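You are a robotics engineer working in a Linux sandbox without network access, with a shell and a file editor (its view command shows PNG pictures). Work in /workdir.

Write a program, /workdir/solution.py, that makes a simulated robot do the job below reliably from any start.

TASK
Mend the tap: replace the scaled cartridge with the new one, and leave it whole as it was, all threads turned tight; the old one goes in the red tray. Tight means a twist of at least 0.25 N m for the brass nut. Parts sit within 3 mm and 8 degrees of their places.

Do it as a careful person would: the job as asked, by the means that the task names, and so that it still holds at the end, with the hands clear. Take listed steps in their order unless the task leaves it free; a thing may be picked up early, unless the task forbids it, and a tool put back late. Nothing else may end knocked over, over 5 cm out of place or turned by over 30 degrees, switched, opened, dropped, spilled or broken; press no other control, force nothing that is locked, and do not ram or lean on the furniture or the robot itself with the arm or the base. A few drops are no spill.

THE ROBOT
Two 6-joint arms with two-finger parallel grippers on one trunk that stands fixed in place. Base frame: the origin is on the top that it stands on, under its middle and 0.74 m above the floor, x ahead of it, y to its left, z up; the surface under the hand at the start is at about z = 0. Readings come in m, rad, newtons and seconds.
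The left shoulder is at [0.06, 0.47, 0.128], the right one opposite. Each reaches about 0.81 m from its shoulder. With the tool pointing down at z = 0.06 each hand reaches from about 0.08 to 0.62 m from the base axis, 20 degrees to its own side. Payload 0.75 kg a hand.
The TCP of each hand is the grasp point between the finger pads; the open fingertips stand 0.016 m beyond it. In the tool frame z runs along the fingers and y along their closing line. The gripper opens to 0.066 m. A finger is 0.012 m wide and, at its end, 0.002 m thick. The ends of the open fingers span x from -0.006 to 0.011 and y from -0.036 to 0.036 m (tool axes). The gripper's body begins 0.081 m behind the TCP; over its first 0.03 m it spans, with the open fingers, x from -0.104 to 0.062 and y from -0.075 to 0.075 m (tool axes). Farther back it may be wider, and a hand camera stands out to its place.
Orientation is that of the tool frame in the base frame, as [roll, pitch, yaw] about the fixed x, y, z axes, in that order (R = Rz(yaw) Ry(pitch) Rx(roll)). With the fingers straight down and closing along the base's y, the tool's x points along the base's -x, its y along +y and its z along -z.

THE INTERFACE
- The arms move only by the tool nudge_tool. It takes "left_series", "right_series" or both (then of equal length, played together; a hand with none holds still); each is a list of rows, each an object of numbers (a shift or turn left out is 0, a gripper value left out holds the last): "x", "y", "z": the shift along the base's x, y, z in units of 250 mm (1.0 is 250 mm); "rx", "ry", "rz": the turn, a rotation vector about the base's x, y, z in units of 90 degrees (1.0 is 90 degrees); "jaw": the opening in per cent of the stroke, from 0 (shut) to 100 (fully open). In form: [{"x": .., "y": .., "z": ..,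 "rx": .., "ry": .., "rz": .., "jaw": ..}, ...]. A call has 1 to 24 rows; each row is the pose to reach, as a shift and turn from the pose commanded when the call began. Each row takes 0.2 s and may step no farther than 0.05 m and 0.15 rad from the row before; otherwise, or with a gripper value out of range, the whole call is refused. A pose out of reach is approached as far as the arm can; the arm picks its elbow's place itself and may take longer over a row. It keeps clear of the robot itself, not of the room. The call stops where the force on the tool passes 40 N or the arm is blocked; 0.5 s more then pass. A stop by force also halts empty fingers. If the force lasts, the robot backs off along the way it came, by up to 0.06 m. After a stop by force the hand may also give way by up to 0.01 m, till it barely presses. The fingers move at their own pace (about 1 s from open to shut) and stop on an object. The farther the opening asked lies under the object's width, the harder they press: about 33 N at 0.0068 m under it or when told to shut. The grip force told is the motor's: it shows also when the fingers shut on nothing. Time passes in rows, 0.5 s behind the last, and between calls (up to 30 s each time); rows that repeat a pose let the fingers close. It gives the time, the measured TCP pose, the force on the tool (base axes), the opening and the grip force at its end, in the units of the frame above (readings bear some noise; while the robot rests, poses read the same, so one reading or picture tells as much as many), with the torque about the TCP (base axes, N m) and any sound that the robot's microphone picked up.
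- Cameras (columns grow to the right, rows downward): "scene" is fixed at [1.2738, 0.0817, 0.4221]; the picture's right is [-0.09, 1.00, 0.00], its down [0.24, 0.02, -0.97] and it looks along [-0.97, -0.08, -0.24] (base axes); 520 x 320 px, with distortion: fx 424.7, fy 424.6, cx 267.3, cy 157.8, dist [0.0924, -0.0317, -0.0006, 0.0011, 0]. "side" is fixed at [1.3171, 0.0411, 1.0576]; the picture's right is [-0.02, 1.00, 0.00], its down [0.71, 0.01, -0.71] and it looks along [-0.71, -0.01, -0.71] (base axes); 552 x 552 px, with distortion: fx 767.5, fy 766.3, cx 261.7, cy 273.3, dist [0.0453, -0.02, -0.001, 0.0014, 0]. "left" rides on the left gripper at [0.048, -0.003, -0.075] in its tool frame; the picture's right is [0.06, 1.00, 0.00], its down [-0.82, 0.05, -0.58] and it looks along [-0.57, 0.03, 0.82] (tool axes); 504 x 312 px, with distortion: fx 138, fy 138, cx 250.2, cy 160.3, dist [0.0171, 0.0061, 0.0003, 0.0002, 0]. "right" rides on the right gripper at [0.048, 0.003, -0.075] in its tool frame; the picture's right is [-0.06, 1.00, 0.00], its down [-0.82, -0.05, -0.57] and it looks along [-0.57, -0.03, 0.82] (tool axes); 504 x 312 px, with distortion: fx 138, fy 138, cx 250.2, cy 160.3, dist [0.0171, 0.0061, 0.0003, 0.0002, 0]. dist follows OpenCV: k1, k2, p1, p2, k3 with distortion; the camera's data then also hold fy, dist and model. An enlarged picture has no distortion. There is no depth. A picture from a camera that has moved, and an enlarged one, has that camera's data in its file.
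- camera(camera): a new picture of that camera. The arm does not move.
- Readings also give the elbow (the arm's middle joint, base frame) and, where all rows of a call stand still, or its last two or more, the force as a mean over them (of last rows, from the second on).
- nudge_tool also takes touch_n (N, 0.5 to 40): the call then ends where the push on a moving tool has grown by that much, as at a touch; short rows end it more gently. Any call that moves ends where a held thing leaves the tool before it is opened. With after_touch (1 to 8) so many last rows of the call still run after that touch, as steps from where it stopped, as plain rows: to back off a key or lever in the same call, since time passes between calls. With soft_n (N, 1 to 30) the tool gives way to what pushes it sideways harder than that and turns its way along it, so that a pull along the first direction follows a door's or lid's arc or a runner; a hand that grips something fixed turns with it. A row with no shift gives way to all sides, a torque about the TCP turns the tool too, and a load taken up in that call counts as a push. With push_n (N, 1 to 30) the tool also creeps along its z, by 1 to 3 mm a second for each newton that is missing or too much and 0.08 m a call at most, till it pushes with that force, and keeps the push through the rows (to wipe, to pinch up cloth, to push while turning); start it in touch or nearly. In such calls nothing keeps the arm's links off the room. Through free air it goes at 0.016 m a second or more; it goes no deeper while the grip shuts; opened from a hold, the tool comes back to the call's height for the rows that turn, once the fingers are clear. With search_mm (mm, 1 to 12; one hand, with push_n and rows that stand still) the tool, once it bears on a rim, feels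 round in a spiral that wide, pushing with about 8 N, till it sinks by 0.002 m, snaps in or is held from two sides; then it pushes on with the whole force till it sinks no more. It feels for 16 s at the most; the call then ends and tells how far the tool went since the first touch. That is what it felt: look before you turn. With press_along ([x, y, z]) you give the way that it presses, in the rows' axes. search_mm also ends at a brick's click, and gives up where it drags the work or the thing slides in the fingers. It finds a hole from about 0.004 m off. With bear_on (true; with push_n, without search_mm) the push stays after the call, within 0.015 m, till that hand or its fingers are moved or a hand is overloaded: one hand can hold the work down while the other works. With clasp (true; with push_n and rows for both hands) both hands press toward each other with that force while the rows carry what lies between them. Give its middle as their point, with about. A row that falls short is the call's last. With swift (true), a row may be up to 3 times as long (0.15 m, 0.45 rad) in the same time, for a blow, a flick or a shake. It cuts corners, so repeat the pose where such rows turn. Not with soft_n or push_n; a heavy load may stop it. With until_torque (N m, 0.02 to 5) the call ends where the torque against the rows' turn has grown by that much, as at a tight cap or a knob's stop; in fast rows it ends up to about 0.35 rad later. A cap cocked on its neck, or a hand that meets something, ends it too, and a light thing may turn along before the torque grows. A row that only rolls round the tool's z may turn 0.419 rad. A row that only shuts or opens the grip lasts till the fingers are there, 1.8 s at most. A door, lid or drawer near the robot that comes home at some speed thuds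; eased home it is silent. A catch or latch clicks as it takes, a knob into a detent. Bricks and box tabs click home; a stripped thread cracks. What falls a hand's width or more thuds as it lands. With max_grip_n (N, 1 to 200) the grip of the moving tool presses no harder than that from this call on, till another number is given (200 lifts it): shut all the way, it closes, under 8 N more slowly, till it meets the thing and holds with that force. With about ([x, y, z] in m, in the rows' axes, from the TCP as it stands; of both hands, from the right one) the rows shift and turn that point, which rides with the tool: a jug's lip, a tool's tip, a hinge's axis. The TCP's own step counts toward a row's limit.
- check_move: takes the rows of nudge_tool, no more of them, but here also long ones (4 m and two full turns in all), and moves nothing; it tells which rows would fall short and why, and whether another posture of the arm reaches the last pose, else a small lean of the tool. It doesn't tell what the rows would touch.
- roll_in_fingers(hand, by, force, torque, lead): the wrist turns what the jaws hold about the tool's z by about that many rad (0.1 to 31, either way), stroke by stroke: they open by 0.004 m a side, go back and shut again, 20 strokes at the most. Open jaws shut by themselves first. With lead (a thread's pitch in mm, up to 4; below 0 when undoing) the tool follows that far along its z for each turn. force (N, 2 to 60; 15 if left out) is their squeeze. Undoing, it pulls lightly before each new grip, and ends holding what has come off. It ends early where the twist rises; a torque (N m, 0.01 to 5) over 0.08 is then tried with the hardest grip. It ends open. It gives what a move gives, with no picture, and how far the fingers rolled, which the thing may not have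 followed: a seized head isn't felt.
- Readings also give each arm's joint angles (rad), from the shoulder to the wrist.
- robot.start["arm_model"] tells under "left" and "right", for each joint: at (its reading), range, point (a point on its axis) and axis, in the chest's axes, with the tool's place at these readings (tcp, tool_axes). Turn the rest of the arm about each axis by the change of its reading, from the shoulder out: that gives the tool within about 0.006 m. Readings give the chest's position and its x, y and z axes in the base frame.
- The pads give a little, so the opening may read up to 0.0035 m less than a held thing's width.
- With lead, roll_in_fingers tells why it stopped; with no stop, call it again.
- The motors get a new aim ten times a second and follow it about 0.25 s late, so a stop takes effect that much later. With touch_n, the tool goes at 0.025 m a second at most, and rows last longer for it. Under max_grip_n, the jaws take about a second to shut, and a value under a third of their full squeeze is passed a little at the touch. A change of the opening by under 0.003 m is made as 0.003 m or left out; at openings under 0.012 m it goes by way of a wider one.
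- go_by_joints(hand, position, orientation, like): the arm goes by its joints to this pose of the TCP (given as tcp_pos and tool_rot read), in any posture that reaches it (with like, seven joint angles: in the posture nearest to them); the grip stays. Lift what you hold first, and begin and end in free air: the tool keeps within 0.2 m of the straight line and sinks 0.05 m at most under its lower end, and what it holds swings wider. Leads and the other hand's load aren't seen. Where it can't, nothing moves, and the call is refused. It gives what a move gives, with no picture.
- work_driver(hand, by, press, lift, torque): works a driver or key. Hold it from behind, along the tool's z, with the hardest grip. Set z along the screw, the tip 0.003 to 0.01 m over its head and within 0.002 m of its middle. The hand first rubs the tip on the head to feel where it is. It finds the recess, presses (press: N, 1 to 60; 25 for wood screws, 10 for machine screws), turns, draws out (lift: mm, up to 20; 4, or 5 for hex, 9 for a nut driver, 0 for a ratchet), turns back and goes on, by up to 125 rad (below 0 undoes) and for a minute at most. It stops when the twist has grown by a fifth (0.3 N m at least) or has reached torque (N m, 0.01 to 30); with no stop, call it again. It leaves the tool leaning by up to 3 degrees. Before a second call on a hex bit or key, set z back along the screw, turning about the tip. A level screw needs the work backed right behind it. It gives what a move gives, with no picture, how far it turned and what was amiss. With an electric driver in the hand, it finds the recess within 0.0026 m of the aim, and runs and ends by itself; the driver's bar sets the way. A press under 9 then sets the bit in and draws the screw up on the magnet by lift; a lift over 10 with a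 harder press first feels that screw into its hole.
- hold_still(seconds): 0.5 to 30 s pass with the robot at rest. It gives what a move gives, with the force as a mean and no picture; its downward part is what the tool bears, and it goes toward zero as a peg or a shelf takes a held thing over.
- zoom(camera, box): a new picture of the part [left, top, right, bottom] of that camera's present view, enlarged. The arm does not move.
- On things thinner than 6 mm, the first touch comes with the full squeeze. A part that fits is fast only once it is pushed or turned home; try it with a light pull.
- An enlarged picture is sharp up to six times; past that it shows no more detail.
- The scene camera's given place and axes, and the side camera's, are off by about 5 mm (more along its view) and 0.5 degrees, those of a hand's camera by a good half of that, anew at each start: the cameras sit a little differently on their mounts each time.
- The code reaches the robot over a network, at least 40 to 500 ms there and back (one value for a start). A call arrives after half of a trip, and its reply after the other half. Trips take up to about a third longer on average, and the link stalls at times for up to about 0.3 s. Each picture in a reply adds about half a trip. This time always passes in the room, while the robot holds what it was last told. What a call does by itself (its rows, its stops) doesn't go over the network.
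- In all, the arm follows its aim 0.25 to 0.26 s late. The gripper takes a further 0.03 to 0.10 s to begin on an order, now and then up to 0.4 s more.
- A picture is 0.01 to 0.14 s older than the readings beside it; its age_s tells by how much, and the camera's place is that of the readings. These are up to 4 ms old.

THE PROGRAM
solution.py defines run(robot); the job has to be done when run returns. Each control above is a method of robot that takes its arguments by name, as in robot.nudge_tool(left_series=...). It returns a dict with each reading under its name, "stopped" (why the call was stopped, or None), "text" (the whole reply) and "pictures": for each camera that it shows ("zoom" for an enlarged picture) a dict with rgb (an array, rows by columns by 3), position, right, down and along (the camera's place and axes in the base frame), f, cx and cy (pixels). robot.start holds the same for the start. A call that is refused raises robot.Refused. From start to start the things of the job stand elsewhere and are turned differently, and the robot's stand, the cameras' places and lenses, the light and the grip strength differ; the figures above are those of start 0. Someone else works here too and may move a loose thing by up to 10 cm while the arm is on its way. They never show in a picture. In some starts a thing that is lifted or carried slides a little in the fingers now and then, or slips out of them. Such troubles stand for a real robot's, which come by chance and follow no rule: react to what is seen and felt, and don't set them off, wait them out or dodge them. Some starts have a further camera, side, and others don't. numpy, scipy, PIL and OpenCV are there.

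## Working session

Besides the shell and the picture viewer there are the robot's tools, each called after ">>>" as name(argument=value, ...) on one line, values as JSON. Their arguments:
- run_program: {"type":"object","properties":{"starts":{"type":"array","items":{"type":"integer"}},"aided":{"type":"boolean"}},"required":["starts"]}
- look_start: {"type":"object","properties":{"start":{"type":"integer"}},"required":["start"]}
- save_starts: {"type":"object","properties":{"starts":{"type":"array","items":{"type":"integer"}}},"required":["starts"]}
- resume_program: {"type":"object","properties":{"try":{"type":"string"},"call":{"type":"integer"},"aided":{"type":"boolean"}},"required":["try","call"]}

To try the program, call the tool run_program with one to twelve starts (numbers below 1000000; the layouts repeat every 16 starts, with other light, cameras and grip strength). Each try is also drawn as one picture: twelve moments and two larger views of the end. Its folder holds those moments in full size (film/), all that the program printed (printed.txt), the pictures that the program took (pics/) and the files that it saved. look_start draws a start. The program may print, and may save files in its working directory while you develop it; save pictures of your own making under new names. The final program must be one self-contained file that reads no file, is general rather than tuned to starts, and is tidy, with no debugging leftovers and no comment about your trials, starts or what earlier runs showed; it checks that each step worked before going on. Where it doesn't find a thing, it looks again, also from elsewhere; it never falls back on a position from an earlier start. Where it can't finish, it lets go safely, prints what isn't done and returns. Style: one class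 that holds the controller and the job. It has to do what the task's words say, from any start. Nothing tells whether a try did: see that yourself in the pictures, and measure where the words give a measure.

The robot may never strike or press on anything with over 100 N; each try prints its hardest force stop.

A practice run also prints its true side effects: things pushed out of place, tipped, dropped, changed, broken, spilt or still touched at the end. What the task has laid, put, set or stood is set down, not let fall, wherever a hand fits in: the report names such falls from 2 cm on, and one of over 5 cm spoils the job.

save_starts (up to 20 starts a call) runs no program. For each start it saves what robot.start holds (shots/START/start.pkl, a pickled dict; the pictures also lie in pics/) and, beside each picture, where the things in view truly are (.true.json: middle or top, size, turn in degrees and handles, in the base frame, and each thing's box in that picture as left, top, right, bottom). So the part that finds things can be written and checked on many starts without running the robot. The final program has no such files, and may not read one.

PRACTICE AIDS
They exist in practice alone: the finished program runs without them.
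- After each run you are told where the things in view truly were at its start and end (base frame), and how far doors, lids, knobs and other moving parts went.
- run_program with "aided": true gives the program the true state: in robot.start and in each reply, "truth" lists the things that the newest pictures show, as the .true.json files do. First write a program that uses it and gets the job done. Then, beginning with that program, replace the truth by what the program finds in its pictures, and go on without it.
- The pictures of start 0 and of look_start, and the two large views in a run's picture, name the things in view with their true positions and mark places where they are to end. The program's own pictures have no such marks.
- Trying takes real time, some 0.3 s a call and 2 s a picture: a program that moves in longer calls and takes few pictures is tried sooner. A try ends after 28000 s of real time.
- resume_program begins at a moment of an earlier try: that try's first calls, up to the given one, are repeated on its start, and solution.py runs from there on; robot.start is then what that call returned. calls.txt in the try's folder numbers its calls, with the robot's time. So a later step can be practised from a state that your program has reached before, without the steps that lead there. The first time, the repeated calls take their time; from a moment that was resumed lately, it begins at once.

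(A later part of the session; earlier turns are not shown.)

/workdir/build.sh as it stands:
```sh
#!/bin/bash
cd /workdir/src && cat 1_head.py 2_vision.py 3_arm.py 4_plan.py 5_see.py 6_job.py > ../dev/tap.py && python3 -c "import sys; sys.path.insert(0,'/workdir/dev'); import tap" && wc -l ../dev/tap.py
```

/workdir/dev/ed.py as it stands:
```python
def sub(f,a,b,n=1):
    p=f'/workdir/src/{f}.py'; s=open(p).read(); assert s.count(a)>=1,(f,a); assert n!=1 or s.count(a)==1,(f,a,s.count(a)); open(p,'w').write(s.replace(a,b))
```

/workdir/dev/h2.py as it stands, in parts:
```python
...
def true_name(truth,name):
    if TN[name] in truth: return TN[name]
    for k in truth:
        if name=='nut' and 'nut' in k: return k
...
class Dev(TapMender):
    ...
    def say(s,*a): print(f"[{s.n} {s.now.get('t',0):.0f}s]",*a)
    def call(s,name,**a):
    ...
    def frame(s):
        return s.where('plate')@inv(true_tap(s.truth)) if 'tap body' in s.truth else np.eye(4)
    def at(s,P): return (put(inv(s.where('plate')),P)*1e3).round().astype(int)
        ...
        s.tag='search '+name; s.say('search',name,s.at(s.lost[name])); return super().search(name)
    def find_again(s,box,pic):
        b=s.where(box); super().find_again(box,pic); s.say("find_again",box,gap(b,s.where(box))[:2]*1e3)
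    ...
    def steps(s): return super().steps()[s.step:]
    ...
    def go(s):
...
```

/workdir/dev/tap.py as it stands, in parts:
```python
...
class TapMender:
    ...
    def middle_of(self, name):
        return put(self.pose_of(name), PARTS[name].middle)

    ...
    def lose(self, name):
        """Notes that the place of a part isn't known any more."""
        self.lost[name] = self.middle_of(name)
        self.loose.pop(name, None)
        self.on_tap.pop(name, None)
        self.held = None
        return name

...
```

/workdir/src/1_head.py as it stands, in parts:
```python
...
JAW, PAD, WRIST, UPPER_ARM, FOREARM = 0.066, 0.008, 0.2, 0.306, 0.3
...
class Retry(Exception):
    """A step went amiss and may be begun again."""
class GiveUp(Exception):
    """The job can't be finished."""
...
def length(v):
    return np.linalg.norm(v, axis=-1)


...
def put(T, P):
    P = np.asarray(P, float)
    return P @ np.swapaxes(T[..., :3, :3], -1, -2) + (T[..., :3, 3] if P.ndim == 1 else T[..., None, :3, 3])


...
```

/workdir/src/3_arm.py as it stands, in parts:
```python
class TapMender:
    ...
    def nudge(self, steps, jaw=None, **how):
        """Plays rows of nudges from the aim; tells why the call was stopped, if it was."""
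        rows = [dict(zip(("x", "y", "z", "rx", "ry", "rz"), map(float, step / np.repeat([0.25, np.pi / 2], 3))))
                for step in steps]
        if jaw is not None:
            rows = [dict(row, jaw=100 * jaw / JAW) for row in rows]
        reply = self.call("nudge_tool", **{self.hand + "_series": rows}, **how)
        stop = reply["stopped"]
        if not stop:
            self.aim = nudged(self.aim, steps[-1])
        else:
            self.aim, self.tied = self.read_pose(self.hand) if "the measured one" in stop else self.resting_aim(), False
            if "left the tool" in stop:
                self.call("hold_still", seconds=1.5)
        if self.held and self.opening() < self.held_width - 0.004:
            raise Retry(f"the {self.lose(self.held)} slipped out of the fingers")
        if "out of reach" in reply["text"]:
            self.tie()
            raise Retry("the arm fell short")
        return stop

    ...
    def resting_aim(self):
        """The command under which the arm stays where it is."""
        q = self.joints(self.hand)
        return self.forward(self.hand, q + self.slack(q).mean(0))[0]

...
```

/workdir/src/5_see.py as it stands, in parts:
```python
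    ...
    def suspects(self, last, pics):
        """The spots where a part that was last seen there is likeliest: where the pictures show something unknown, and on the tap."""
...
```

```bash
cd /workdir/dev; export OMP_NUM_THREADS=1 OPENBLAS_NUM_THREADS=1; python3 - <<'E'
from ed import sub
sub('5_see','''        last, tried = self.trails.setdefault(name, (self.lost[name], []))
''','''        afresh = name not in self.trails
        last, tried = self.trails.setdefault(name, (self.lost[name], []))
''')
sub('5_see','''        raise GiveUp(f"the {name} can't be found")
''','''        del self.trails[name]
        raise (GiveUp if afresh else Retry)(f"the {name} can't be found")
''')
sub('6_job','for _ in range(12):\n            try:','for _ in range(15):\n            try:')
E
../build.sh; python3 - <<'E'
s=open('h2.py').read()
s=s.replace("    def find_again(s,box,pic):","""    def suspects(s,last,pics):
        r=super().suspects(last,pics); k=true_name(s.truth,next(iter(s.lost))) if s.aided else None
        if k:
            c=put(s.frame(),s.truth[k]['centre']); d=[length((x-c)[:2]) for x in r]; s.say('suspects: truth',s.at(c),'tilt',s.truth[k]['tilt'],'rank',int(np.argmin(d)),'off %.0f'%(min(d)*1e3),'' if k in s.fresh else '(stale)')
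        return r
    def find_again(s,box,pic):""")
open('h2.py','w').write(s)
E
cat > drop.py <<'E'
from h2 import *
class Drop(Dev):
    P=.45; MOST=6; fuse=None; drops=0; rng=None
    def close_on(s,name,grasp):
        s.fuse=None; super().close_on(name,grasp)
        if s.rng is None: s.rng=np.random.default_rng(int(abs(s.shots['scene']['f'])*1000))
        if s.drops<s.MOST and s.rng.random()<s.P*(1 if s.fresh_step else .3): s.fuse=s.rng.uniform(.02,.2) if s.rng.random()<.7 else s.rng.uniform(.02,.06)
        s.fresh_step=False
    def attempt(s,step,*a):
        s.fresh_step=True; return super().attempt(step,*a)
    def let_go(s):
        s.fuse=None; return super().let_go()
    def lower(s,yaw):
        s.fuse=None; return super().lower(yaw)
    def nudge(s,steps,jaw=None,**how):
        if s.held and s.fuse is not None and jaw is None:
            run=np.cumsum(length(np.diff(np.vstack([[0,0,0],np.array(steps)[:,:3]]),axis=0)))
            if run[-1]>s.fuse:
                k=int(np.searchsorted(run,s.fuse))+1; s.fuse=None; s.drops+=1; steps=(list(steps)+[steps[-1]]*4)[:min(k+2,24)]
                rows=[dict(zip(("x","y","z","rx","ry","rz"),map(float,st/np.repeat([.25,np.pi/2],3)))) for st in steps]
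                for r in rows[k:]: r['jaw']=min(100,100*(s.held_width+.01)/JAW)
                s.call('nudge_tool',**{s.hand+'_series':rows}); s.aim=s.resting_aim(); s.tied=False; s.call('hold_still',seconds=1.5)
                s.say('DROP',s.held,s.at(s.middle_of(s.held)))
                raise Retry(f'dropped {s.lose(s.held)}')
            s.fuse-=run[-1]
        return super().nudge(steps,jaw,**how)
E
cat > ../solution.py <<'E'
import sys; sys.path.insert(0,'/workdir/dev')
from drop import *
def run(robot): Drop(robot).go()
E
python3 p1.py 9 15 5 2 2>&1 | cut -c1-200; cat p2.py | head -40
```

```text
1804 ../dev/tap.py
15 l34 0.67/0.0 >0.0 0.90 e14 | r45 0.15/0.0 >0.0 0.15 e19 t19 | r55 0.15/0.0 >0.0 0.15 e19 t19 | r49 0.15/0.0 >0.0 0.15 e19 t19 | r8 0.15/0.0 >0.0 0.15 e19 t19 | back 0.45 0.15 0.15 0.15 3s
9 l34 0.71/0.3 >0.0 0.90 e15 | r45 0.15/0.0 >0.0 0.15 e19 t19 | r55 0.15/0.0 >0.0 0.15 e19 t19 | r49 0.15/0.0 >0.0 0.15 e19 t19 | r8 0.15/0.0 >0.0 0.15 e19 t19 | back 0.15 0.15 0.15 0.15 5s
5 | r45 0.00/0.0 >0.0 0.00 e19 t20 | r55 0.00/0.0 >0.0 0.00 e20 t20 | r49 0.00/0.0 >0.0 0.00 e20 t20 | r8 0.00/0.0 >0.0 0.00 e20 t20 | back 0.30 0.00 0.00 0.00 2s
2 l8 0.00/0.0 >0.0 0.00 e20 | r45 0.15/0.0 >0.0 0.15 e19 t19 | r55 0.15/0.0 >0.0 0.15 e19 t19 | r49 0.15/0.0 >0.0 0.15 e19 t19 | r8 0.15/0.0 >0.0 0.15 e19 t19 | back 0.30 0.15 0.15 0.15 3s
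# offline: recovery planning from random resting poses
from p1 import *
import collections
def case(seed):
    rng=np.random.default_rng(seed); n=LAY[seed%16]; b,T=setup(n); log=[]; fake(b,T,log); b.stow(NEW)
    name=rng.choice(['lever','lever','dome','nut',OLD,NEW])
    for k in('lever','dome','nut',OLD):
        off(b,k)
        if k==name: break
    st=[a for a in PARTS[name].attitudes if not any(0<abs(x)<1 for x in a)]; a=st[rng.integers(len(st))]
    for _ in range(1000):
        p=np.r_[rng.normal([.04,.01],[.11,.07]),0]; P=b.landed(name,pose(rot([0,0,rng.uniform(0,TURN)])@rot([*a,0])@rot([0,0,rng.uniform(0,TURN)*(name!='lever')]),put(T,p))@pose(p=-PARTS[name].middle))
        if p[1]>-.16 and b.clearance(put(P,shape(name)),[name],True).min()>-.001: break
    b.loose[name]=P; del log[:]; t=time.time()
    try: b.stow(name); r='ok'
    except (GiveUp,Retry) as e: r='FAIL'
    return r,name,len(log)//2,f'{seed} L{n} {name[:5]} {np.round(a,1)} {(p[:2]*1e3).round()} room {b.clearance(put(P,shape(name)),[name,"plate"],True).min()*1e3:.0f} '+' '.join(log[:8]),time.time()-t
if __name__=='__main__':
    from multiprocessing import Pool
    R=Pool(2).map(case,[int(a) for a in sys.argv[1:]] or range(200),1)
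    print(sorted(collections.Counter((r[1][:3],r[2] if r[0]=='ok' else -1) for r in R).items()),max(r[4] for r in R))
    for r in R:
        if r[0]!='ok' or r[2]>3 or sys.argv[1:]: print(r[0],r[3])
```

```bash
cd /workdir/dev; export OMP_NUM_THREADS=1 OPENBLAS_NUM_THREADS=1; time python3 p2.py 2>&1 | grep -v Warn | cut -c1-200
```

```text
  ln=lambda t:np.arccos(-t[2,2])
  ln=lambda t:np.arccos(-t[2,2])
[(('dom', 0), 4), (('dom', 1), 15), (('dom', 2), 15), (('lev', -1), 2), (('lev', 0), 6), (('lev', 1), 32), (('lev', 2), 13), (('lev', 3), 2), (('new', -1), 3), (('new', 0), 10), (('new', 1), 12), (('n
FAIL 10 L10 old c [0.  1.6] [-40. -45.] room 2 
FAIL 19 L3 nut [0.  1.6] [ 88. -44.] room 9 
FAIL 39 L23 new c [0.  1.6] [85. 22.] room 4 
FAIL 66 L2 new c [0.  1.6] [-106.  -99.] room 40 
FAIL 81 L1 lever [1.6 0. ] [125. -40.] room 13 
FAIL 109 L13 nut [0.  1.6] [-32. -77.] room 37 
FAIL 138 L10 nut [0.  1.6] [-30. -86.] room 38 
FAIL 148 L4 lever [-1.6  0. ] [ -95. -119.] room 40 
FAIL 183 L23 new c [0.  1.6] [-177. -126.] room 40 
FAIL 192 L0 old c [0.  1.6] [ 89. -12.] room 6 
real	5m37.892s
user	10m31.893s
sys	0m31.294s
```

>>> run_program(starts=[112,113,114,115,116,117,118,120,121,122], aided=true)

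```text
start 112: the program ran to its end; ended at 710 s after 441 calls; force stops 0; side effects: none; picture: runs/034_start112/film.png
truly, at the start (base frame, m): new cartridge middle [0.331, 0.107, 0.039], turned 154.0 degrees; cover dome middle [0.453, -0.092, 0.104], turned 135.0 degrees; tap lever middle [0.427, -0.066, 0.14], turned 135.0 degrees; red tray top [0.559, -0.233, 0.012], turned 135.0 degrees; tap leaflet middle [0.196, -0.208, 0.133], turned 148.0 degrees; tap body middle [0.433, -0.072, 0.054], turned 135.0 degrees; blue work mat middle [0.445, -0.078, 0.004], turned 135.0 degrees; red tray middle [0.559, -0.233, 0.018], turned 135.0 degrees
truly, at the end (base frame, m): new cartridge middle [0.452, -0.092, 0.105], turned 135.0 degrees; cover dome middle [0.453, -0.092, 0.104], turned 123.0 degrees; tap lever middle [0.427, -0.066, 0.14], turned 134.0 degrees; scaled cartridge middle [0.554, -0.24, 0.043], turned 105.0 degrees; red tray top [0.559, -0.233, 0.012], turned 135.0 degrees; tap leaflet middle [0.196, -0.208, 0.133], turned 148.0 degrees; charcoal towel middle [0.089, -0.709, 0.408], its own corners [[0.239, -0.838, 0.268], [-0.034, -0.573, 0.265], [-0.056, -0.581, 0.271], [0.202, -0.849, 0.265]], 9% lying open; yellow t-shirt middle [0.348, -0.652, 0.036], its own corners (two of the hem, then the upper outer ends) [[0.398, -0.581, 0.006], [0.357, -0.649, 0.005], [0.244, -0.616, 0.005], [0.441, -0.664, 0.005]], the middle of its top edge [0.265, -0.696, 0.006], 20% lying open; washing tub middle [0.342, -0.645, 0.043], turned 135.0 degrees; tap body middle [0.433, -0.072, 0.054], turned 135.0 degrees; red tray middle [0.559, -0.233, 0.018], turned 135.0 degrees
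dropped new cartridge
dropped nut
dropped dome
The tap is mended.
[441 710s] end; cpu 55 s

start 113: the program ran to its end; ended at 923 s after 521 calls; force stops 0; side effects: none; picture: runs/034_start113/film.png
truly, at the start (base frame, m): new cartridge middle [0.308, 0.102, 0.039], turned -44.0 degrees; cover dome middle [0.453, -0.092, 0.104], turned 135.0 degrees; tap lever middle [0.427, -0.066, 0.14], turned 135.0 degrees; red tray top [0.559, -0.233, 0.012], turned 135.0 degrees; tap leaflet middle [0.172, -0.22, 0.133], turned 129.0 degrees; tap body middle [0.433, -0.072, 0.054], turned 135.0 degrees; blue work mat middle [0.445, -0.078, 0.004], turned 135.0 degrees; red tray middle [0.559, -0.233, 0.018], turned 135.0 degrees
truly, at the end (base frame, m): new cartridge middle [0.453, -0.092, 0.105], turned -45.0 degrees; cover dome middle [0.453, -0.093, 0.104], turned 116.0 degrees; tap lever middle [0.428, -0.066, 0.14], turned 133.0 degrees; scaled cartridge middle [0.566, -0.228, 0.043], turned 136.0 degrees; red tray top [0.559, -0.233, 0.012], turned 135.0 degrees; tap leaflet middle [0.172, -0.22, 0.133], turned 129.0 degrees; charcoal towel middle [0.089, -0.709, 0.408], its own corners [[0.239, -0.838, 0.268], [-0.034, -0.573, 0.265], [-0.055, -0.581, 0.27], [0.202, -0.849, 0.265]], 9% lying open; yellow t-shirt middle [0.348, -0.652, 0.036], its own corners (two of the hem, then the upper outer ends) [[0.398, -0.581, 0.006], [0.357, -0.649, 0.005], [0.244, -0.616, 0.005], [0.441, -0.664, 0.005]], the middle of its top edge [0.265, -0.696, 0.006], 20% lying open; tap body middle [0.433, -0.072, 0.054], turned 135.0 degrees; washing tub middle [0.342, -0.645, 0.043], turned 135.0 degrees; red tray middle [0.559, -0.233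, 0.018], turned 135.0 degrees
dropped dome
dropped old cartridge
the nut isn't where it was
dropped nut
dropped lever
The tap is mended.
[521 923s] end; cpu 86 s

start 114: the program ran to its end; ended at 1032 s after 601 calls; force stops 0; side effects: none; picture: runs/034_start114/film.png
truly, at the start (base frame, m): new cartridge middle [0.331, 0.147, 0.039], turned -169.0 degrees; cover dome middle [0.453, -0.092, 0.104], turned 135.0 degrees; tap lever middle [0.427, -0.066, 0.14], turned 135.0 degrees; red tray top [0.559, -0.233, 0.012], turned 135.0 degrees; tap leaflet middle [0.205, -0.199, 0.133], turned 136.0 degrees; tap body middle [0.433, -0.072, 0.054], turned 135.0 degrees; blue work mat middle [0.445, -0.078, 0.004], turned 135.0 degrees; red tray middle [0.559, -0.233, 0.018], turned 135.0 degrees
truly, at the end (base frame, m): new cartridge middle [0.453, -0.092, 0.105], turned 135.0 degrees; cover dome middle [0.454, -0.091, 0.104], turned 107.0 degrees; tap lever middle [0.428, -0.066, 0.14], turned 135.0 degrees; scaled cartridge middle [0.565, -0.229, 0.043], turned 135.0 degrees; red tray top [0.559, -0.233, 0.012], turned 135.0 degrees; tap leaflet middle [0.205, -0.199, 0.133], turned 136.0 degrees; charcoal towel middle [0.089, -0.709, 0.408], its own corners [[0.239, -0.838, 0.268], [-0.034, -0.574, 0.265], [-0.055, -0.581, 0.271], [0.202, -0.849, 0.265]], 9% lying open; yellow t-shirt middle [0.348, -0.652, 0.036], its own corners (two of the hem, then the upper outer ends) [[0.398, -0.581, 0.006], [0.357, -0.649, 0.005], [0.244, -0.616, 0.005], [0.441, -0.664, 0.005]], the middle of its top edge [0.265, -0.696, 0.006], 20% lying open; washing tub middle [0.342, -0.645, 0.043], turned 135.0 degrees; tap body middle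 [0.434, -0.072, 0.054], turned 135.0 degrees; red tray middle [0.559, -0.233, 0.018], turned 135.0 degrees
dropped lever
dropped lever
dropped old cartridge
dropped new cartridge
dropped nut
dropped lever
The tap is mended.
[601 1032s] end; cpu 101 s

start 115: the program ran to its end; ended at 1448 s after 679 calls; force stops 0; side effects: none; picture: runs/034_start115/film.png
truly, at the start (base frame, m): new cartridge middle [0.342, 0.089, 0.039], turned -152.0 degrees; cover dome middle [0.453, -0.092, 0.104], turned 135.0 degrees; tap lever middle [0.427, -0.066, 0.14], turned 135.0 degrees; red tray top [0.559, -0.233, 0.012], turned 135.0 degrees; tap leaflet middle [0.2, -0.191, 0.133], turned 139.0 degrees; tap body middle [0.433, -0.072, 0.054], turned 135.0 degrees; blue work mat middle [0.445, -0.078, 0.004], turned 135.0 degrees; red tray middle [0.559, -0.233, 0.018], turned 135.0 degrees
truly, at the end (base frame, m): new cartridge middle [0.453, -0.092, 0.105], turned -45.0 degrees; cover dome middle [0.452, -0.093, 0.104], turned -124.0 degrees; brass nut middle [0.453, -0.092, 0.102], turned -104.0 degrees; tap lever middle [0.427, -0.066, 0.14], turned 134.0 degrees; scaled cartridge middle [0.557, -0.239, 0.043], turned 105.0 degrees; red tray top [0.559, -0.234, 0.012], turned 135.0 degrees; tap leaflet middle [0.198, -0.193, 0.133], turned 138.0 degrees; charcoal towel middle [0.089, -0.709, 0.408], its own corners [[0.239, -0.838, 0.268], [-0.034, -0.573, 0.265], [-0.056, -0.581, 0.271], [0.202, -0.849, 0.265]], 9% lying open; yellow t-shirt middle [0.348, -0.652, 0.036], its own corners (two of the hem, then the upper outer ends) [[0.398, -0.581, 0.006], [0.357, -0.649, 0.005], [0.244, -0.616, 0.005], [0.441, -0.664, 0.005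]], the middle of its top edge [0.265, -0.696, 0.006], 20% lying open; tap body middle [0.433, -0.073, 0.054], turned 135.0 degrees; washing tub middle [0.342, -0.645, 0.043], turned 135.0 degrees; red tray middle [0.559, -0.234, 0.018], turned 135.0 degrees
dropped lever
dropped dome
dropped new cartridge
dropped new cartridge
the new cartridge sits too high
dropped nut
The tap is mended.
[679 1448s] end; cpu 98 s

start 116: the program ran to its end; ended at 966 s after 489 calls; force stops 0; side effects: none; picture: runs/034_start116/film.png
truly, at the start (base frame, m): new cartridge middle [0.303, -0.01, 0.039], turned 111.0 degrees; cover dome middle [0.453, -0.092, 0.104], turned 135.0 degrees; tap lever middle [0.427, -0.066, 0.14], turned 135.0 degrees; red tray top [0.559, -0.233, 0.012], turned 135.0 degrees; tap leaflet middle [0.179, -0.222, 0.133], turned 132.0 degrees; tap body middle [0.433, -0.072, 0.054], turned 135.0 degrees; blue work mat middle [0.445, -0.078, 0.004], turned 135.0 degrees; red tray middle [0.559, -0.233, 0.018], turned 135.0 degrees
truly, at the end (base frame, m): new cartridge middle [0.452, -0.095, 0.105], turned 134.0 degrees; cover dome middle [0.451, -0.095, 0.104], turned 55.0 degrees; tap lever middle [0.426, -0.069, 0.14], turned 134.0 degrees; scaled cartridge middle [0.55, -0.243, 0.029], turned -46.0 degrees; red tray top [0.559, -0.233, 0.012], turned 135.0 degrees; tap leaflet middle [0.179, -0.222, 0.133], turned 132.0 degrees; charcoal towel middle [0.089, -0.709, 0.408], its own corners [[0.239, -0.838, 0.268], [-0.034, -0.573, 0.265], [-0.056, -0.581, 0.271], [0.202, -0.849, 0.265]], 9% lying open; tap body middle [0.432, -0.075, 0.054], turned 134.0 degrees; yellow t-shirt middle [0.348, -0.652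, 0.036], its own corners (two of the hem, then the upper outer ends) [[0.398, -0.581, 0.006], [0.357, -0.649, 0.005], [0.244, -0.616, 0.005], [0.441, -0.664, 0.005]], the middle of its top edge [0.265, -0.696, 0.006], 20% lying open; washing tub middle [0.342, -0.645, 0.043], turned 135.0 degrees; red tray middle [0.559, -0.233, 0.018], turned 135.0 degrees
dropped dome
the dome is to be taken another way
dropped old cartridge
the dome isn't where it was
The tap is mended.
[489 966s] end; cpu 79 s

start 117: the program ran to its end; ended at 1188 s after 645 calls; force stops 4, the hardest at 42 N; side effects: none; picture: runs/034_start117/film.png
truly, at the start (base frame, m): new cartridge middle [0.356, 0.052, 0.039], turned 97.0 degrees; cover dome middle [0.262, -0.099, 0.104], turned 45.0 degrees; tap lever middle [0.287, -0.073, 0.14], turned 45.0 degrees; red tray top [0.12, -0.205, 0.012], turned 45.0 degrees; folded t-shirt middle [0.361, 0.675, 0.036], turned 46.0 degrees; tap body middle [0.281, -0.079, 0.054], turned 45.0 degrees; folded t-shirt middle [0.365, 0.667, 0.015], turned 44.0 degrees; red tray middle [0.12, -0.205, 0.018], turned 45.0 degrees; tap leaflet middle [0.226, 0.195, 0.133], turned 49.0 degrees; pile board middle [0.366, 0.666, 0.003], turned 45.0 degrees; blue work mat middle [0.276, -0.092, 0.004], turned 45.0 degrees
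truly, at the end (base frame, m): new cartridge middle [0.261, -0.1, 0.105], turned 45.0 degrees; cover dome middle [0.261, -0.1, 0.104], turned 46.0 degrees; tap lever middle [0.287, -0.074, 0.14], turned 46.0 degrees; scaled cartridge middle [0.122, -0.213, 0.043], turned 75.0 degrees; red tray top [0.12, -0.205, 0.012], turned 45.0 degrees; tap leaflet middle [0.226, 0.195, 0.133], turned 49.0 degrees; red tray middle [0.12, -0.205, 0.018], turned 45.0 degrees; tap body middle [0.281, -0.08, 0.054], turned 45.0 degrees; blue work mat middle [0.276, -0.092, 0.004], turned 45.0 degrees; folded t-shirt middle [0.361, 0.675, 0.036], turned 46.0 degrees
dropped lever
dropped new cartridge
dropped new cartridge
dropped lever
[507 951s] STOP nudge_tool stopped in row 8 (right hand): the force on the tool passed its limit at 40 N (the reading
[509 955s] STOP nudge_tool stopped in row 8 (right hand): the force on the tool passed its limit at 40 N (the reading
dropped lever
[579 1080s] STOP nudge_tool stopped in row 1 (right hand): the force on the tool passed its limit at 40 N (the reading
[580 1082s] STOP nudge_tool stopped in row 8 (right hand): the force on the tool passed its limit at 42 N (the reading
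the lever didn't snap on
The tap is mended.
[645 1188s] end; cpu 91 s

start 118: the program ran to its end; ended at 1285 s after 697 calls; force stops 0; side effects: none; picture: runs/034_start118/film.png
truly, at the start (base frame, m): new cartridge middle [0.426, 0.055, 0.039], turned 103.0 degrees; cover dome middle [0.262, -0.099, 0.104], turned 45.0 degrees; tap lever middle [0.287, -0.073, 0.14], turned 45.0 degrees; red tray top [0.12, -0.205, 0.012], turned 45.0 degrees; tap body middle [0.281, -0.079, 0.054], turned 45.0 degrees; blue work mat middle [0.276, -0.092, 0.004], turned 45.0 degrees; folded t-shirt middle [0.361, 0.675, 0.036], turned 46.0 degrees; red tray middle [0.12, -0.205, 0.018], turned 45.0 degrees; folded t-shirt middle [0.365, 0.667, 0.015], turned 44.0 degrees; pile board middle [0.366, 0.666, 0.003], turned 45.0 degrees; tap leaflet middle [0.21, 0.204, 0.133], turned 36.0 degrees
truly, at the end (base frame, m): new cartridge middle [0.261, -0.1, 0.105], turned -134.0 degrees; cover dome middle [0.261, -0.099, 0.104], turned 38.0 degrees; brass nut middle [0.26, -0.1, 0.102], turned -139.0 degrees; tap lever middle [0.285, -0.073, 0.14], turned 47.0 degrees; scaled cartridge middle [0.123, -0.208, 0.043], turned -14.0 degrees; red tray top [0.116, -0.209, 0.012], turned 44.0 degrees; tap leaflet middle [0.21, 0.204, 0.133], turned 36.0 degrees; red tray middle [0.116, -0.209, 0.018], turned 44.0 degrees; tap body middle [0.28, -0.08, 0.054], turned 46.0 degrees; blue work mat middle [0.276, -0.092, 0.004], turned 45.0 degrees; folded t-shirt middle [0.361, 0.675, 0.036], turned 46.0 degrees
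dropped dome
dropped nut
dropped old cartridge
no clear way
no clear way
no clear way
no clear way
no clear way
no clear way
dropped new cartridge
the new cartridge sits too high
dropped nut
dropped dome
The tap is mended.
[697 1285s] end; cpu 131 s

start 120: the program ran to its end; ended at 1197 s after 708 calls; force stops 0; side effects: none; picture: runs/034_start120/film.png
truly, at the start (base frame, m): new cartridge middle [0.344, 0.16, 0.039], turned 40.0 degrees; cover dome middle [0.453, -0.092, 0.104], turned 135.0 degrees; tap lever middle [0.427, -0.066, 0.14], turned 135.0 degrees; red tray top [0.559, -0.233, 0.012], turned 135.0 degrees; tap leaflet middle [0.214, -0.208, 0.133], turned 131.0 degrees; tap body middle [0.433, -0.072, 0.054], turned 135.0 degrees; blue work mat middle [0.445, -0.078, 0.004], turned 135.0 degrees; red tray middle [0.559, -0.233, 0.018], turned 135.0 degrees
truly, at the end (base frame, m): new cartridge middle [0.453, -0.095, 0.105], turned 133.0 degrees; cover dome middle [0.452, -0.094, 0.104], turned 58.0 degrees; brass nut middle [0.452, -0.095, 0.102], turned -86.0 degrees; tap lever middle [0.427, -0.068, 0.14], turned 133.0 degrees; scaled cartridge middle [0.556, -0.238, 0.03], turned 132.0 degrees; red tray top [0.559, -0.233, 0.012], turned 135.0 degrees; tap leaflet middle [0.214, -0.208, 0.133], turned 131.0 degrees; yellow t-shirt middle [0.348, -0.652, 0.036], its own corners (two of the hem, then the upper outer ends) [[0.398, -0.581, 0.006], [0.357, -0.649, 0.005], [0.244, -0.616, 0.005], [0.441, -0.664, 0.005]], the middle of its top edge [0.265, -0.696, 0.006], 20% lying open; tap body middle [0.433, -0.074, 0.054], turned 133.0 degrees; washing tub middle [0.342, -0.645, 0.043], turned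 135.0 degrees; red tray middle [0.559, -0.233, 0.018], turned 135.0 degrees
dropped dome
the dome is to be taken another way
the dome is to be taken another way
the dome is to be taken another way
dropped old cartridge
the new cartridge sits too high
dropped new cartridge
the new cartridge sits too high
The tap is mended.
[708 1197s] end; cpu 131 s

start 121: the program ran to its end; ended at 1517 s after 833 calls; force stops 0; side effects: none; picture: runs/034_start121/film.png
truly, at the start (base frame, m): new cartridge middle [0.491, 0.108, 0.017], turned 127.0 degrees; cover dome middle [0.453, -0.092, 0.104], turned 135.0 degrees; tap lever middle [0.427, -0.066, 0.14], turned 135.0 degrees; red tray top [0.559, -0.233, 0.012], turned 135.0 degrees; tap leaflet middle [0.186, -0.24, 0.133], turned 130.0 degrees; tap body middle [0.433, -0.072, 0.054], turned 135.0 degrees; blue work mat middle [0.445, -0.078, 0.004], turned 135.0 degrees; red tray middle [0.559, -0.233, 0.018], turned 135.0 degrees
truly, at the end (base frame, m): new cartridge middle [0.311, 0.055, 0.039], turned -104.0 degrees; cover dome middle [0.25, 0.008, 0.024], turned -66.0 degrees; brass nut middle [0.48, -0.324, 0.01], turned 26.0 degrees; tap lever middle [0.327, -0.082, 0.026], turned -75.0 degrees; scaled cartridge middle [0.565, -0.228, 0.043], turned 135.0 degrees; red tray top [0.559, -0.233, 0.012], turned 135.0 degrees; tap leaflet middle [0.186, -0.24, 0.133], turned 130.0 degrees; charcoal towel middle [0.089, -0.709, 0.408], its own corners [[0.239, -0.838, 0.268], [-0.034, -0.573, 0.265], [-0.056, -0.581, 0.271], [0.202, -0.849, 0.265]], 9% lying open; yellow t-shirt middle [0.348, -0.652, 0.036], its own corners (two of the hem, then the upper outer ends)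 [[0.398, -0.581, 0.006], [0.357, -0.649, 0.005], [0.244, -0.616, 0.005], [0.441, -0.664, 0.005]], the middle of its top edge [0.265, -0.696, 0.006], 20% lying open; tap body middle [0.433, -0.072, 0.054], turned 135.0 degrees; washing tub middle [0.342, -0.645, 0.043], turned 135.0 degrees; red tray middle [0.559, -0.233, 0.018], turned 135.0 degrees
the new cartridge is to be taken another way
the new cartridge is to be taken another way
dropped new cartridge
the new cartridge is to be taken another way
dropped lever
dropped dome
dropped nut
the nut slipped out of the fingers
dropped old cartridge
dropped new cartridge
the new cartridge slipped out of the fingers
the new cartridge isn't where it was
the new cartridge sits too high
Stopped: the new cartridge can't be set in its place. Not done: fit the new cartridge, put the nut on, tighten the nut, put the dome on, put the lever
[833 1517s] end; cpu 205 s

start 122: the program ran to its end; ended at 737 s after 442 calls; force stops 0; side effects: none; picture: runs/034_start122/film.png
truly, at the start (base frame, m): new cartridge middle [0.331, 0.025, 0.039], turned -37.0 degrees; cover dome middle [0.453, -0.092, 0.104], turned 135.0 degrees; tap lever middle [0.427, -0.066, 0.14], turned 135.0 degrees; red tray top [0.559, -0.233, 0.012], turned 135.0 degrees; tap leaflet middle [0.206, -0.248, 0.133], turned 131.0 degrees; tap body middle [0.433, -0.072, 0.054], turned 135.0 degrees; blue work mat middle [0.445, -0.078, 0.004], turned 135.0 degrees; red tray middle [0.559, -0.233, 0.018], turned 135.0 degrees
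truly, at the end (base frame, m): new cartridge middle [0.453, -0.092, 0.105], turned -45.0 degrees; cover dome middle [0.453, -0.092, 0.104], turned 105.0 degrees; tap lever middle [0.427, -0.066, 0.14], turned 134.0 degrees; scaled cartridge middle [0.555, -0.239, 0.043], turned 105.0 degrees; red tray top [0.559, -0.233, 0.012], turned 135.0 degrees; tap leaflet middle [0.206, -0.248, 0.133], turned 131.0 degrees; charcoal towel middle [0.089, -0.709, 0.408], its own corners [[0.239, -0.838, 0.268], [-0.034, -0.573, 0.265], [-0.056, -0.581, 0.271], [0.202, -0.849, 0.265]], 9% lying open; yellow t-shirt middle [0.348, -0.652, 0.036], its own corners (two of the hem, then the upper outer ends) [[0.398, -0.581, 0.006], [0.357, -0.649, 0.005], [0.244, -0.616, 0.005], [0.441, -0.664, 0.005]], the middle of its top edge [0.265, -0.696, 0.006], 20% lying open; tap body middle [0.433, -0.072, 0.054], turned 135.0 degrees; washing tub middle [0.342, -0.645, 0.043], turned 135.0 degrees; red tray middle [0.559, -0.233, 0.018], turned 135.0 degrees
dropped nut
dropped old cartridge
The tap is mended.
[442 737s] end; cpu 66 s
```

```bash
cd /workdir/runs; awk '/===== put_on new/{f=1} f' 034_start121/full.txt | cut -c1-165 | grep -v "reg  " | head -80
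```

```text
[567 1106s] ===== put_on new cartridge
[571 1114s] locate new cartridge [0.81] [232   2  35] tilt 0/0 err [-0.3  0.  -0.2] yaw -3
[574 1117s] locate new cartridge [0.81] [232   1  35] tilt 0/0 err [-0.3  0.2 -0. ] yaw -3
[579 1124s] closed on new cartridge r [231.2   3.5  70.6] tilt [  8.3 -14.7] hd -60 F [0.1, 0.2, 0.5] Mz 0.01 w 0.0079
[581 1126s] hold new cartridge [0.77, 0.78] d [-0.4 -0.1] -1.1 tilt 0/1 err [-1.  -0.3  0.2] yaw 0
[582 1130s] TEXT nudge_tool ['heard: thud']
[583 1132s] DROP new cartridge [181  -8 149]
dropped new cartridge; trying again
[583 1132s] search new cartridge [181  -8 149]
[591 1146s] suspects: truth [189 -26  26] tilt 90 rank 0 off 8 
[600 1160s] examine new cartridge 0.77 spot [195 -22  28] tilt 91/90 err [ 0.4  0.1 -0.4]
[607 1186s] locate new cartridge [0.74] [194 -23  25] tilt 89/90 err [-1.9  2.1 -1.3]
[610 1189s] locate new cartridge [0.76] [194 -23  25] tilt 90/90 err [-1.9  2.  -1. ]
[615 1197s] closed on new cartridge l [192.3 -27.   30.5] tilt [28.5 37.9] hd 27 F [-0.3, 0.0, 1.0] Mz 0.01 w 0.0332
[617 1198s] hold new cartridge [0.7, 0.69] d [-0.8 -1.9] -1.0 tilt 90/90 err [-0.6  1.8 -0.1]
[620 1210s] STOP nudge_tool stopped in row 13 (left hand): the held thing left the tool; the commanded pose is now the
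the new cartridge slipped out of the fingers; trying again
[621 1213s] search new cartridge [214  -5  56]
[629 1228s] suspects: truth [211  -8  39] tilt 0 rank 0 off 3 
[638 1242s] examine new cartridge 0.79 spot [213  -9  28] tilt 0/0 err [-0.4 -0.5  0.6] yaw 2
[644 1263s] locate new cartridge [0.03]
the new cartridge isn't where it was; trying again
[644 1263s] search new cartridge [211  -7  36]
[651 1277s] suspects: truth [135 -40  39] tilt 0 rank 0 off 4 
[660 1291s] examine new cartridge 0.78 spot [132 -37  28] tilt 0/0 err [-0.3  0.9  0.2] yaw 6
[663 1303s] locate new cartridge [0.83] [135 -40  35] tilt 0/0 err [-0.3  0.5 -0.1] yaw 1
[666 1306s] locate new cartridge [0.76] [135 -40  35] tilt 0/0 err [-0.4  0.2  0.2] yaw 1
[669 1311s] closed on new cartridge r [134.2 -38.2  69.2] tilt [  6.1 -16. ] hd -69 F [2.9, 5.3, 2.8] Mz -0.02 w 0.0079
[671 1312s] hold new cartridge [0.68, 0.68] d [-0.6 -0.9] -0.6 tilt 0/1 err [-0.3 -0.8  1.2] yaw 1
[675 1320s] hold new cartridge [0.71, 0.71] d [-0.2  0.5] -0.1 tilt 0/1 err [-0.3  0.1  0.9] yaw 0
[680 1325s] hold new cartridge [0.71, 0.71] d [0.1 0. ] 0.3 tilt 0/1 err [-0.4 -0.   0.6] yaw 0
[689 1342s] lowered new cartridge high 4.6 calls 9 r [ -0.1   1.7 139.1] tilt [ -0.2 -17.2] hd -90 F [0.1, 0.6, 0.4] Mz 0.01 w 0.0079
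[689 1342s] let go new cartridge tilt 1 r [ -0.1   1.7 139.1] tilt [ -0.2 -17.2] hd -90 F [0.1, 0.6, 0.4] Mz 0.01 w 0.0079
[695 1348s] seen new cartridge 0.65 rise 4.3 tilt 0/0 err [-0.7 -0.5 -0.4] yaw -0
the new cartridge sits too high; trying again
[698 1351s] locate new cartridge [0.79] [  0   0 105] tilt 1/0 err [-0.1 -0.   0.2] yaw -2
[701 1354s] locate new cartridge [0.78] [  0   0 105] tilt 1/0 err [0.  0.2 0.2] yaw -1
[706 1362s] closed on new cartridge r [ -1.1   2.5 141.1] tilt [ -0.3 -17.8] hd -91 F [0.3, -0.7, 1.0] Mz -0.02 w 0.0079
[708 1363s] hold new cartridge [0.73, 0.72] d [ 0.6 -1.4] 0.1 tilt 1/1 err [-1.  -0.5  1. ] yaw -1
[712 1371s] hold new cartridge [0.76, 0.76] d [-0.3  0.2] -0.4 tilt 0/1 err [-1.5 -0.   0.9] yaw -1
[713 1374s] let go new cartridge tilt 0 r [203.4  -4.7  70.9] tilt [  8.3 -14.5] hd -60 F [-0.8, -0.1, 6.8] Mz 0.0 w 0.0079
[719 1380s] locate new cartridge [0.82] [205  -6  35] tilt 0/0 err [-0.9  0.8 -0. ] yaw -1
[722 1384s] locate new cartridge [0.83] [204  -6  35] tilt 0/0 err [-0.8  0.7 -0. ] yaw -1
[725 1386s] locate new cartridge [0.82] [204  -6  35] tilt 0/0 err [-0.8  0.7 -0. ] yaw -1
[730 1394s] closed on new cartridge r [203.   -4.   70.4] tilt [  8.4 -14.9] hd -61 F [0.8, 2.1, -0.4] Mz -0.01 w 0.0079
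[732 1396s] hold new cartridge [0.77, 0.77] d [-0.4 -0.6] -1.1 tilt 1/1 err [-1.1 -0.2  0.8] yaw -1
[735 1399s] hold new cartridge [0.76, 0.77] d [-0.1 -0.1] -0.2 tilt 0/2 err [-0.9 -0.8  0.8] yaw -1
[736 1401s] let go new cartridge tilt 0 r [204.1  -4.9  70.4] tilt [  7.9 -14.1] hd -60 F [-1.0, -0.3, 7.7] Mz 0.0 w 0.0079
[742 1407s] locate new cartridge [0.83] [204  -6  35] tilt 0/0 err [-0.8 -0.3 -0.1] yaw -2
[745 1410s] locate new cartridge [0.84] [205  -6  35] tilt 0/0 err [-1.  -0.1 -0. ] yaw -2
[748 1413s] locate new cartridge [0.81] [205  -6  35] tilt 0/0 err [-0.7  0.  -0. ] yaw 3
[753 1421s] closed on new cartridge r [202.4  -3.9  70.1] tilt [  9.4 -13.9] hd -56 F [0.9, 2.4, -0.2] Mz 0.02 w 0.0079
[755 1422s] hold new cartridge [0.75, 0.76] d [0.  0.9] -0.1 tilt 0/1 err [-1.2  1.1 -1. ] yaw -1
[758 1425s] hold new cartridge [0.77, 0.77] d [-0.3 -0.7] -0.9 tilt 1/0 err [-0.5  0.6 -1. ] yaw 0
[759 1428s] let go new cartridge tilt 0 r [203.4  -4.7  70. ] tilt [  8.  -13.9] hd -60 F [-2.4, -4.6, 0.8] Mz 0.02 w 0.0079
[765 1434s] locate new cartridge [0.83] [205  -6  35] tilt 0/0 err [-0.5  0.3 -0. ] yaw -1
[768 1437s] locate new cartridge [0.83] [204  -6  35] tilt 0/0 err [-0.4  0.  -0.1] yaw -2
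[771 1440s] locate new cartridge [0.82] [204  -6  35] tilt 0/0 err [-0.5 -0.   0. ] yaw -3
[776 1448s] closed on new cartridge r [203.8  -2.9  69.4] tilt [  7.8 -14.8] hd -63 F [0.6, 2.5, -0.5] Mz 0.01 w 0.0079
[778 1449s] hold new cartridge [0.76, 0.77] d [-0.7  0.5] -0.9 tilt 1/1 err [-0.8  0.4 -0.3] yaw 0
[781 1452s] hold new cartridge [0.72, 0.73] d [-0.  -0.1] 0.0 tilt 0/1 err [-1.5 -0.8  0.7] yaw -0
[782 1455s] let go new cartridge tilt 0 r [202.4  -4.7  70.1] tilt [  7.9 -13.9] hd -60 F [-0.3, -1.1, 7.1] Mz 0.03 w 0.0079
[788 1460s] locate new cartridge [0.83] [204  -6  35] tilt 0/0 err [-0.9  0.4 -0. ] yaw -2
[791 1464s] locate new cartridge [0.83] [204  -6  35] tilt 0/0 err [-0.9  0.4 -0. ] yaw -4
[794 1466s] locate new cartridge [0.81] [204  -6  35] tilt 0/0 err [-1.   0.2  0. ] yaw -3
[797 1472s] closed on new cartridge r [202.3  -3.5  70. ] tilt [  7.8 -15. ] hd -63 F [-0.6, -0.6, -0.2] Mz -0.04 w 0.0079
[799 1473s] hold new cartridge [0.77, 0.77] d [-0.3 -0.2] -0.6 tilt 1/0 err [-1.  -0.2  0.3] yaw -0
[802 1476s] hold new cartridge [0.76, 0.76] d [-0.3  0.2] -0.3 tilt 0/1 err [-0.3  0.3 -0.4] yaw -0
[803 1479s] let go new cartridge tilt 0 r [202.7  -2.9  69.8] tilt [  7.9 -13.7] hd -60 F [0.9, -1.2, 5.7] Mz -0.01 w 0.0079
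[809 1485s] locate new cartridge [0.84] [203  -4  35] tilt 0/0 err [-0.3 -0.4 -0. ] yaw -0
[812 1488s] locate new cartridge [0.84] [204  -3  35] tilt 0/0 err [-0.9 -0.1 -0.1] yaw -1
[815 1491s] locate new cartridge [0.81] [203  -4  35] tilt 0/0 err [-0.3 -0.7  0. ] yaw -1
[819 1497s] closed on new cartridge r [201.7  -1.4  70.5] tilt [  8.1 -14.7] hd -61 F [0.4, 0.1, -0.5] Mz -0.01 w 0.0079
[821 1499s] hold new cartridge [0.75, 0.76] d [-0.8 -0.8] -0.7 tilt 1/0 err [-0.7  0.1  0.3] yaw -1
[824 1502s] hold new cartridge [0.75, 0.75] d [-0.3  1.3] 0.0 tilt 0/1 err [-0.9  0.1 -1.3] yaw -1
[825 1504s] let go new cartridge tilt 0 r [203.3  -1.8  70.1] tilt [  8.1 -13.9] hd -60 F [0.1, -1.8, 1.5] Mz 0.03 w 0.0079
[831 1510s] locate new cartridge [0.83] [205  -3  35] tilt 0/0 err [-0.4  0.3 -0. ] yaw -1
Stopped: the new cartridge can't be set in its place. Not done: fit the new cartridge, put the nut on, tighten the nut, put the dome on, put the lever on, press the 
```

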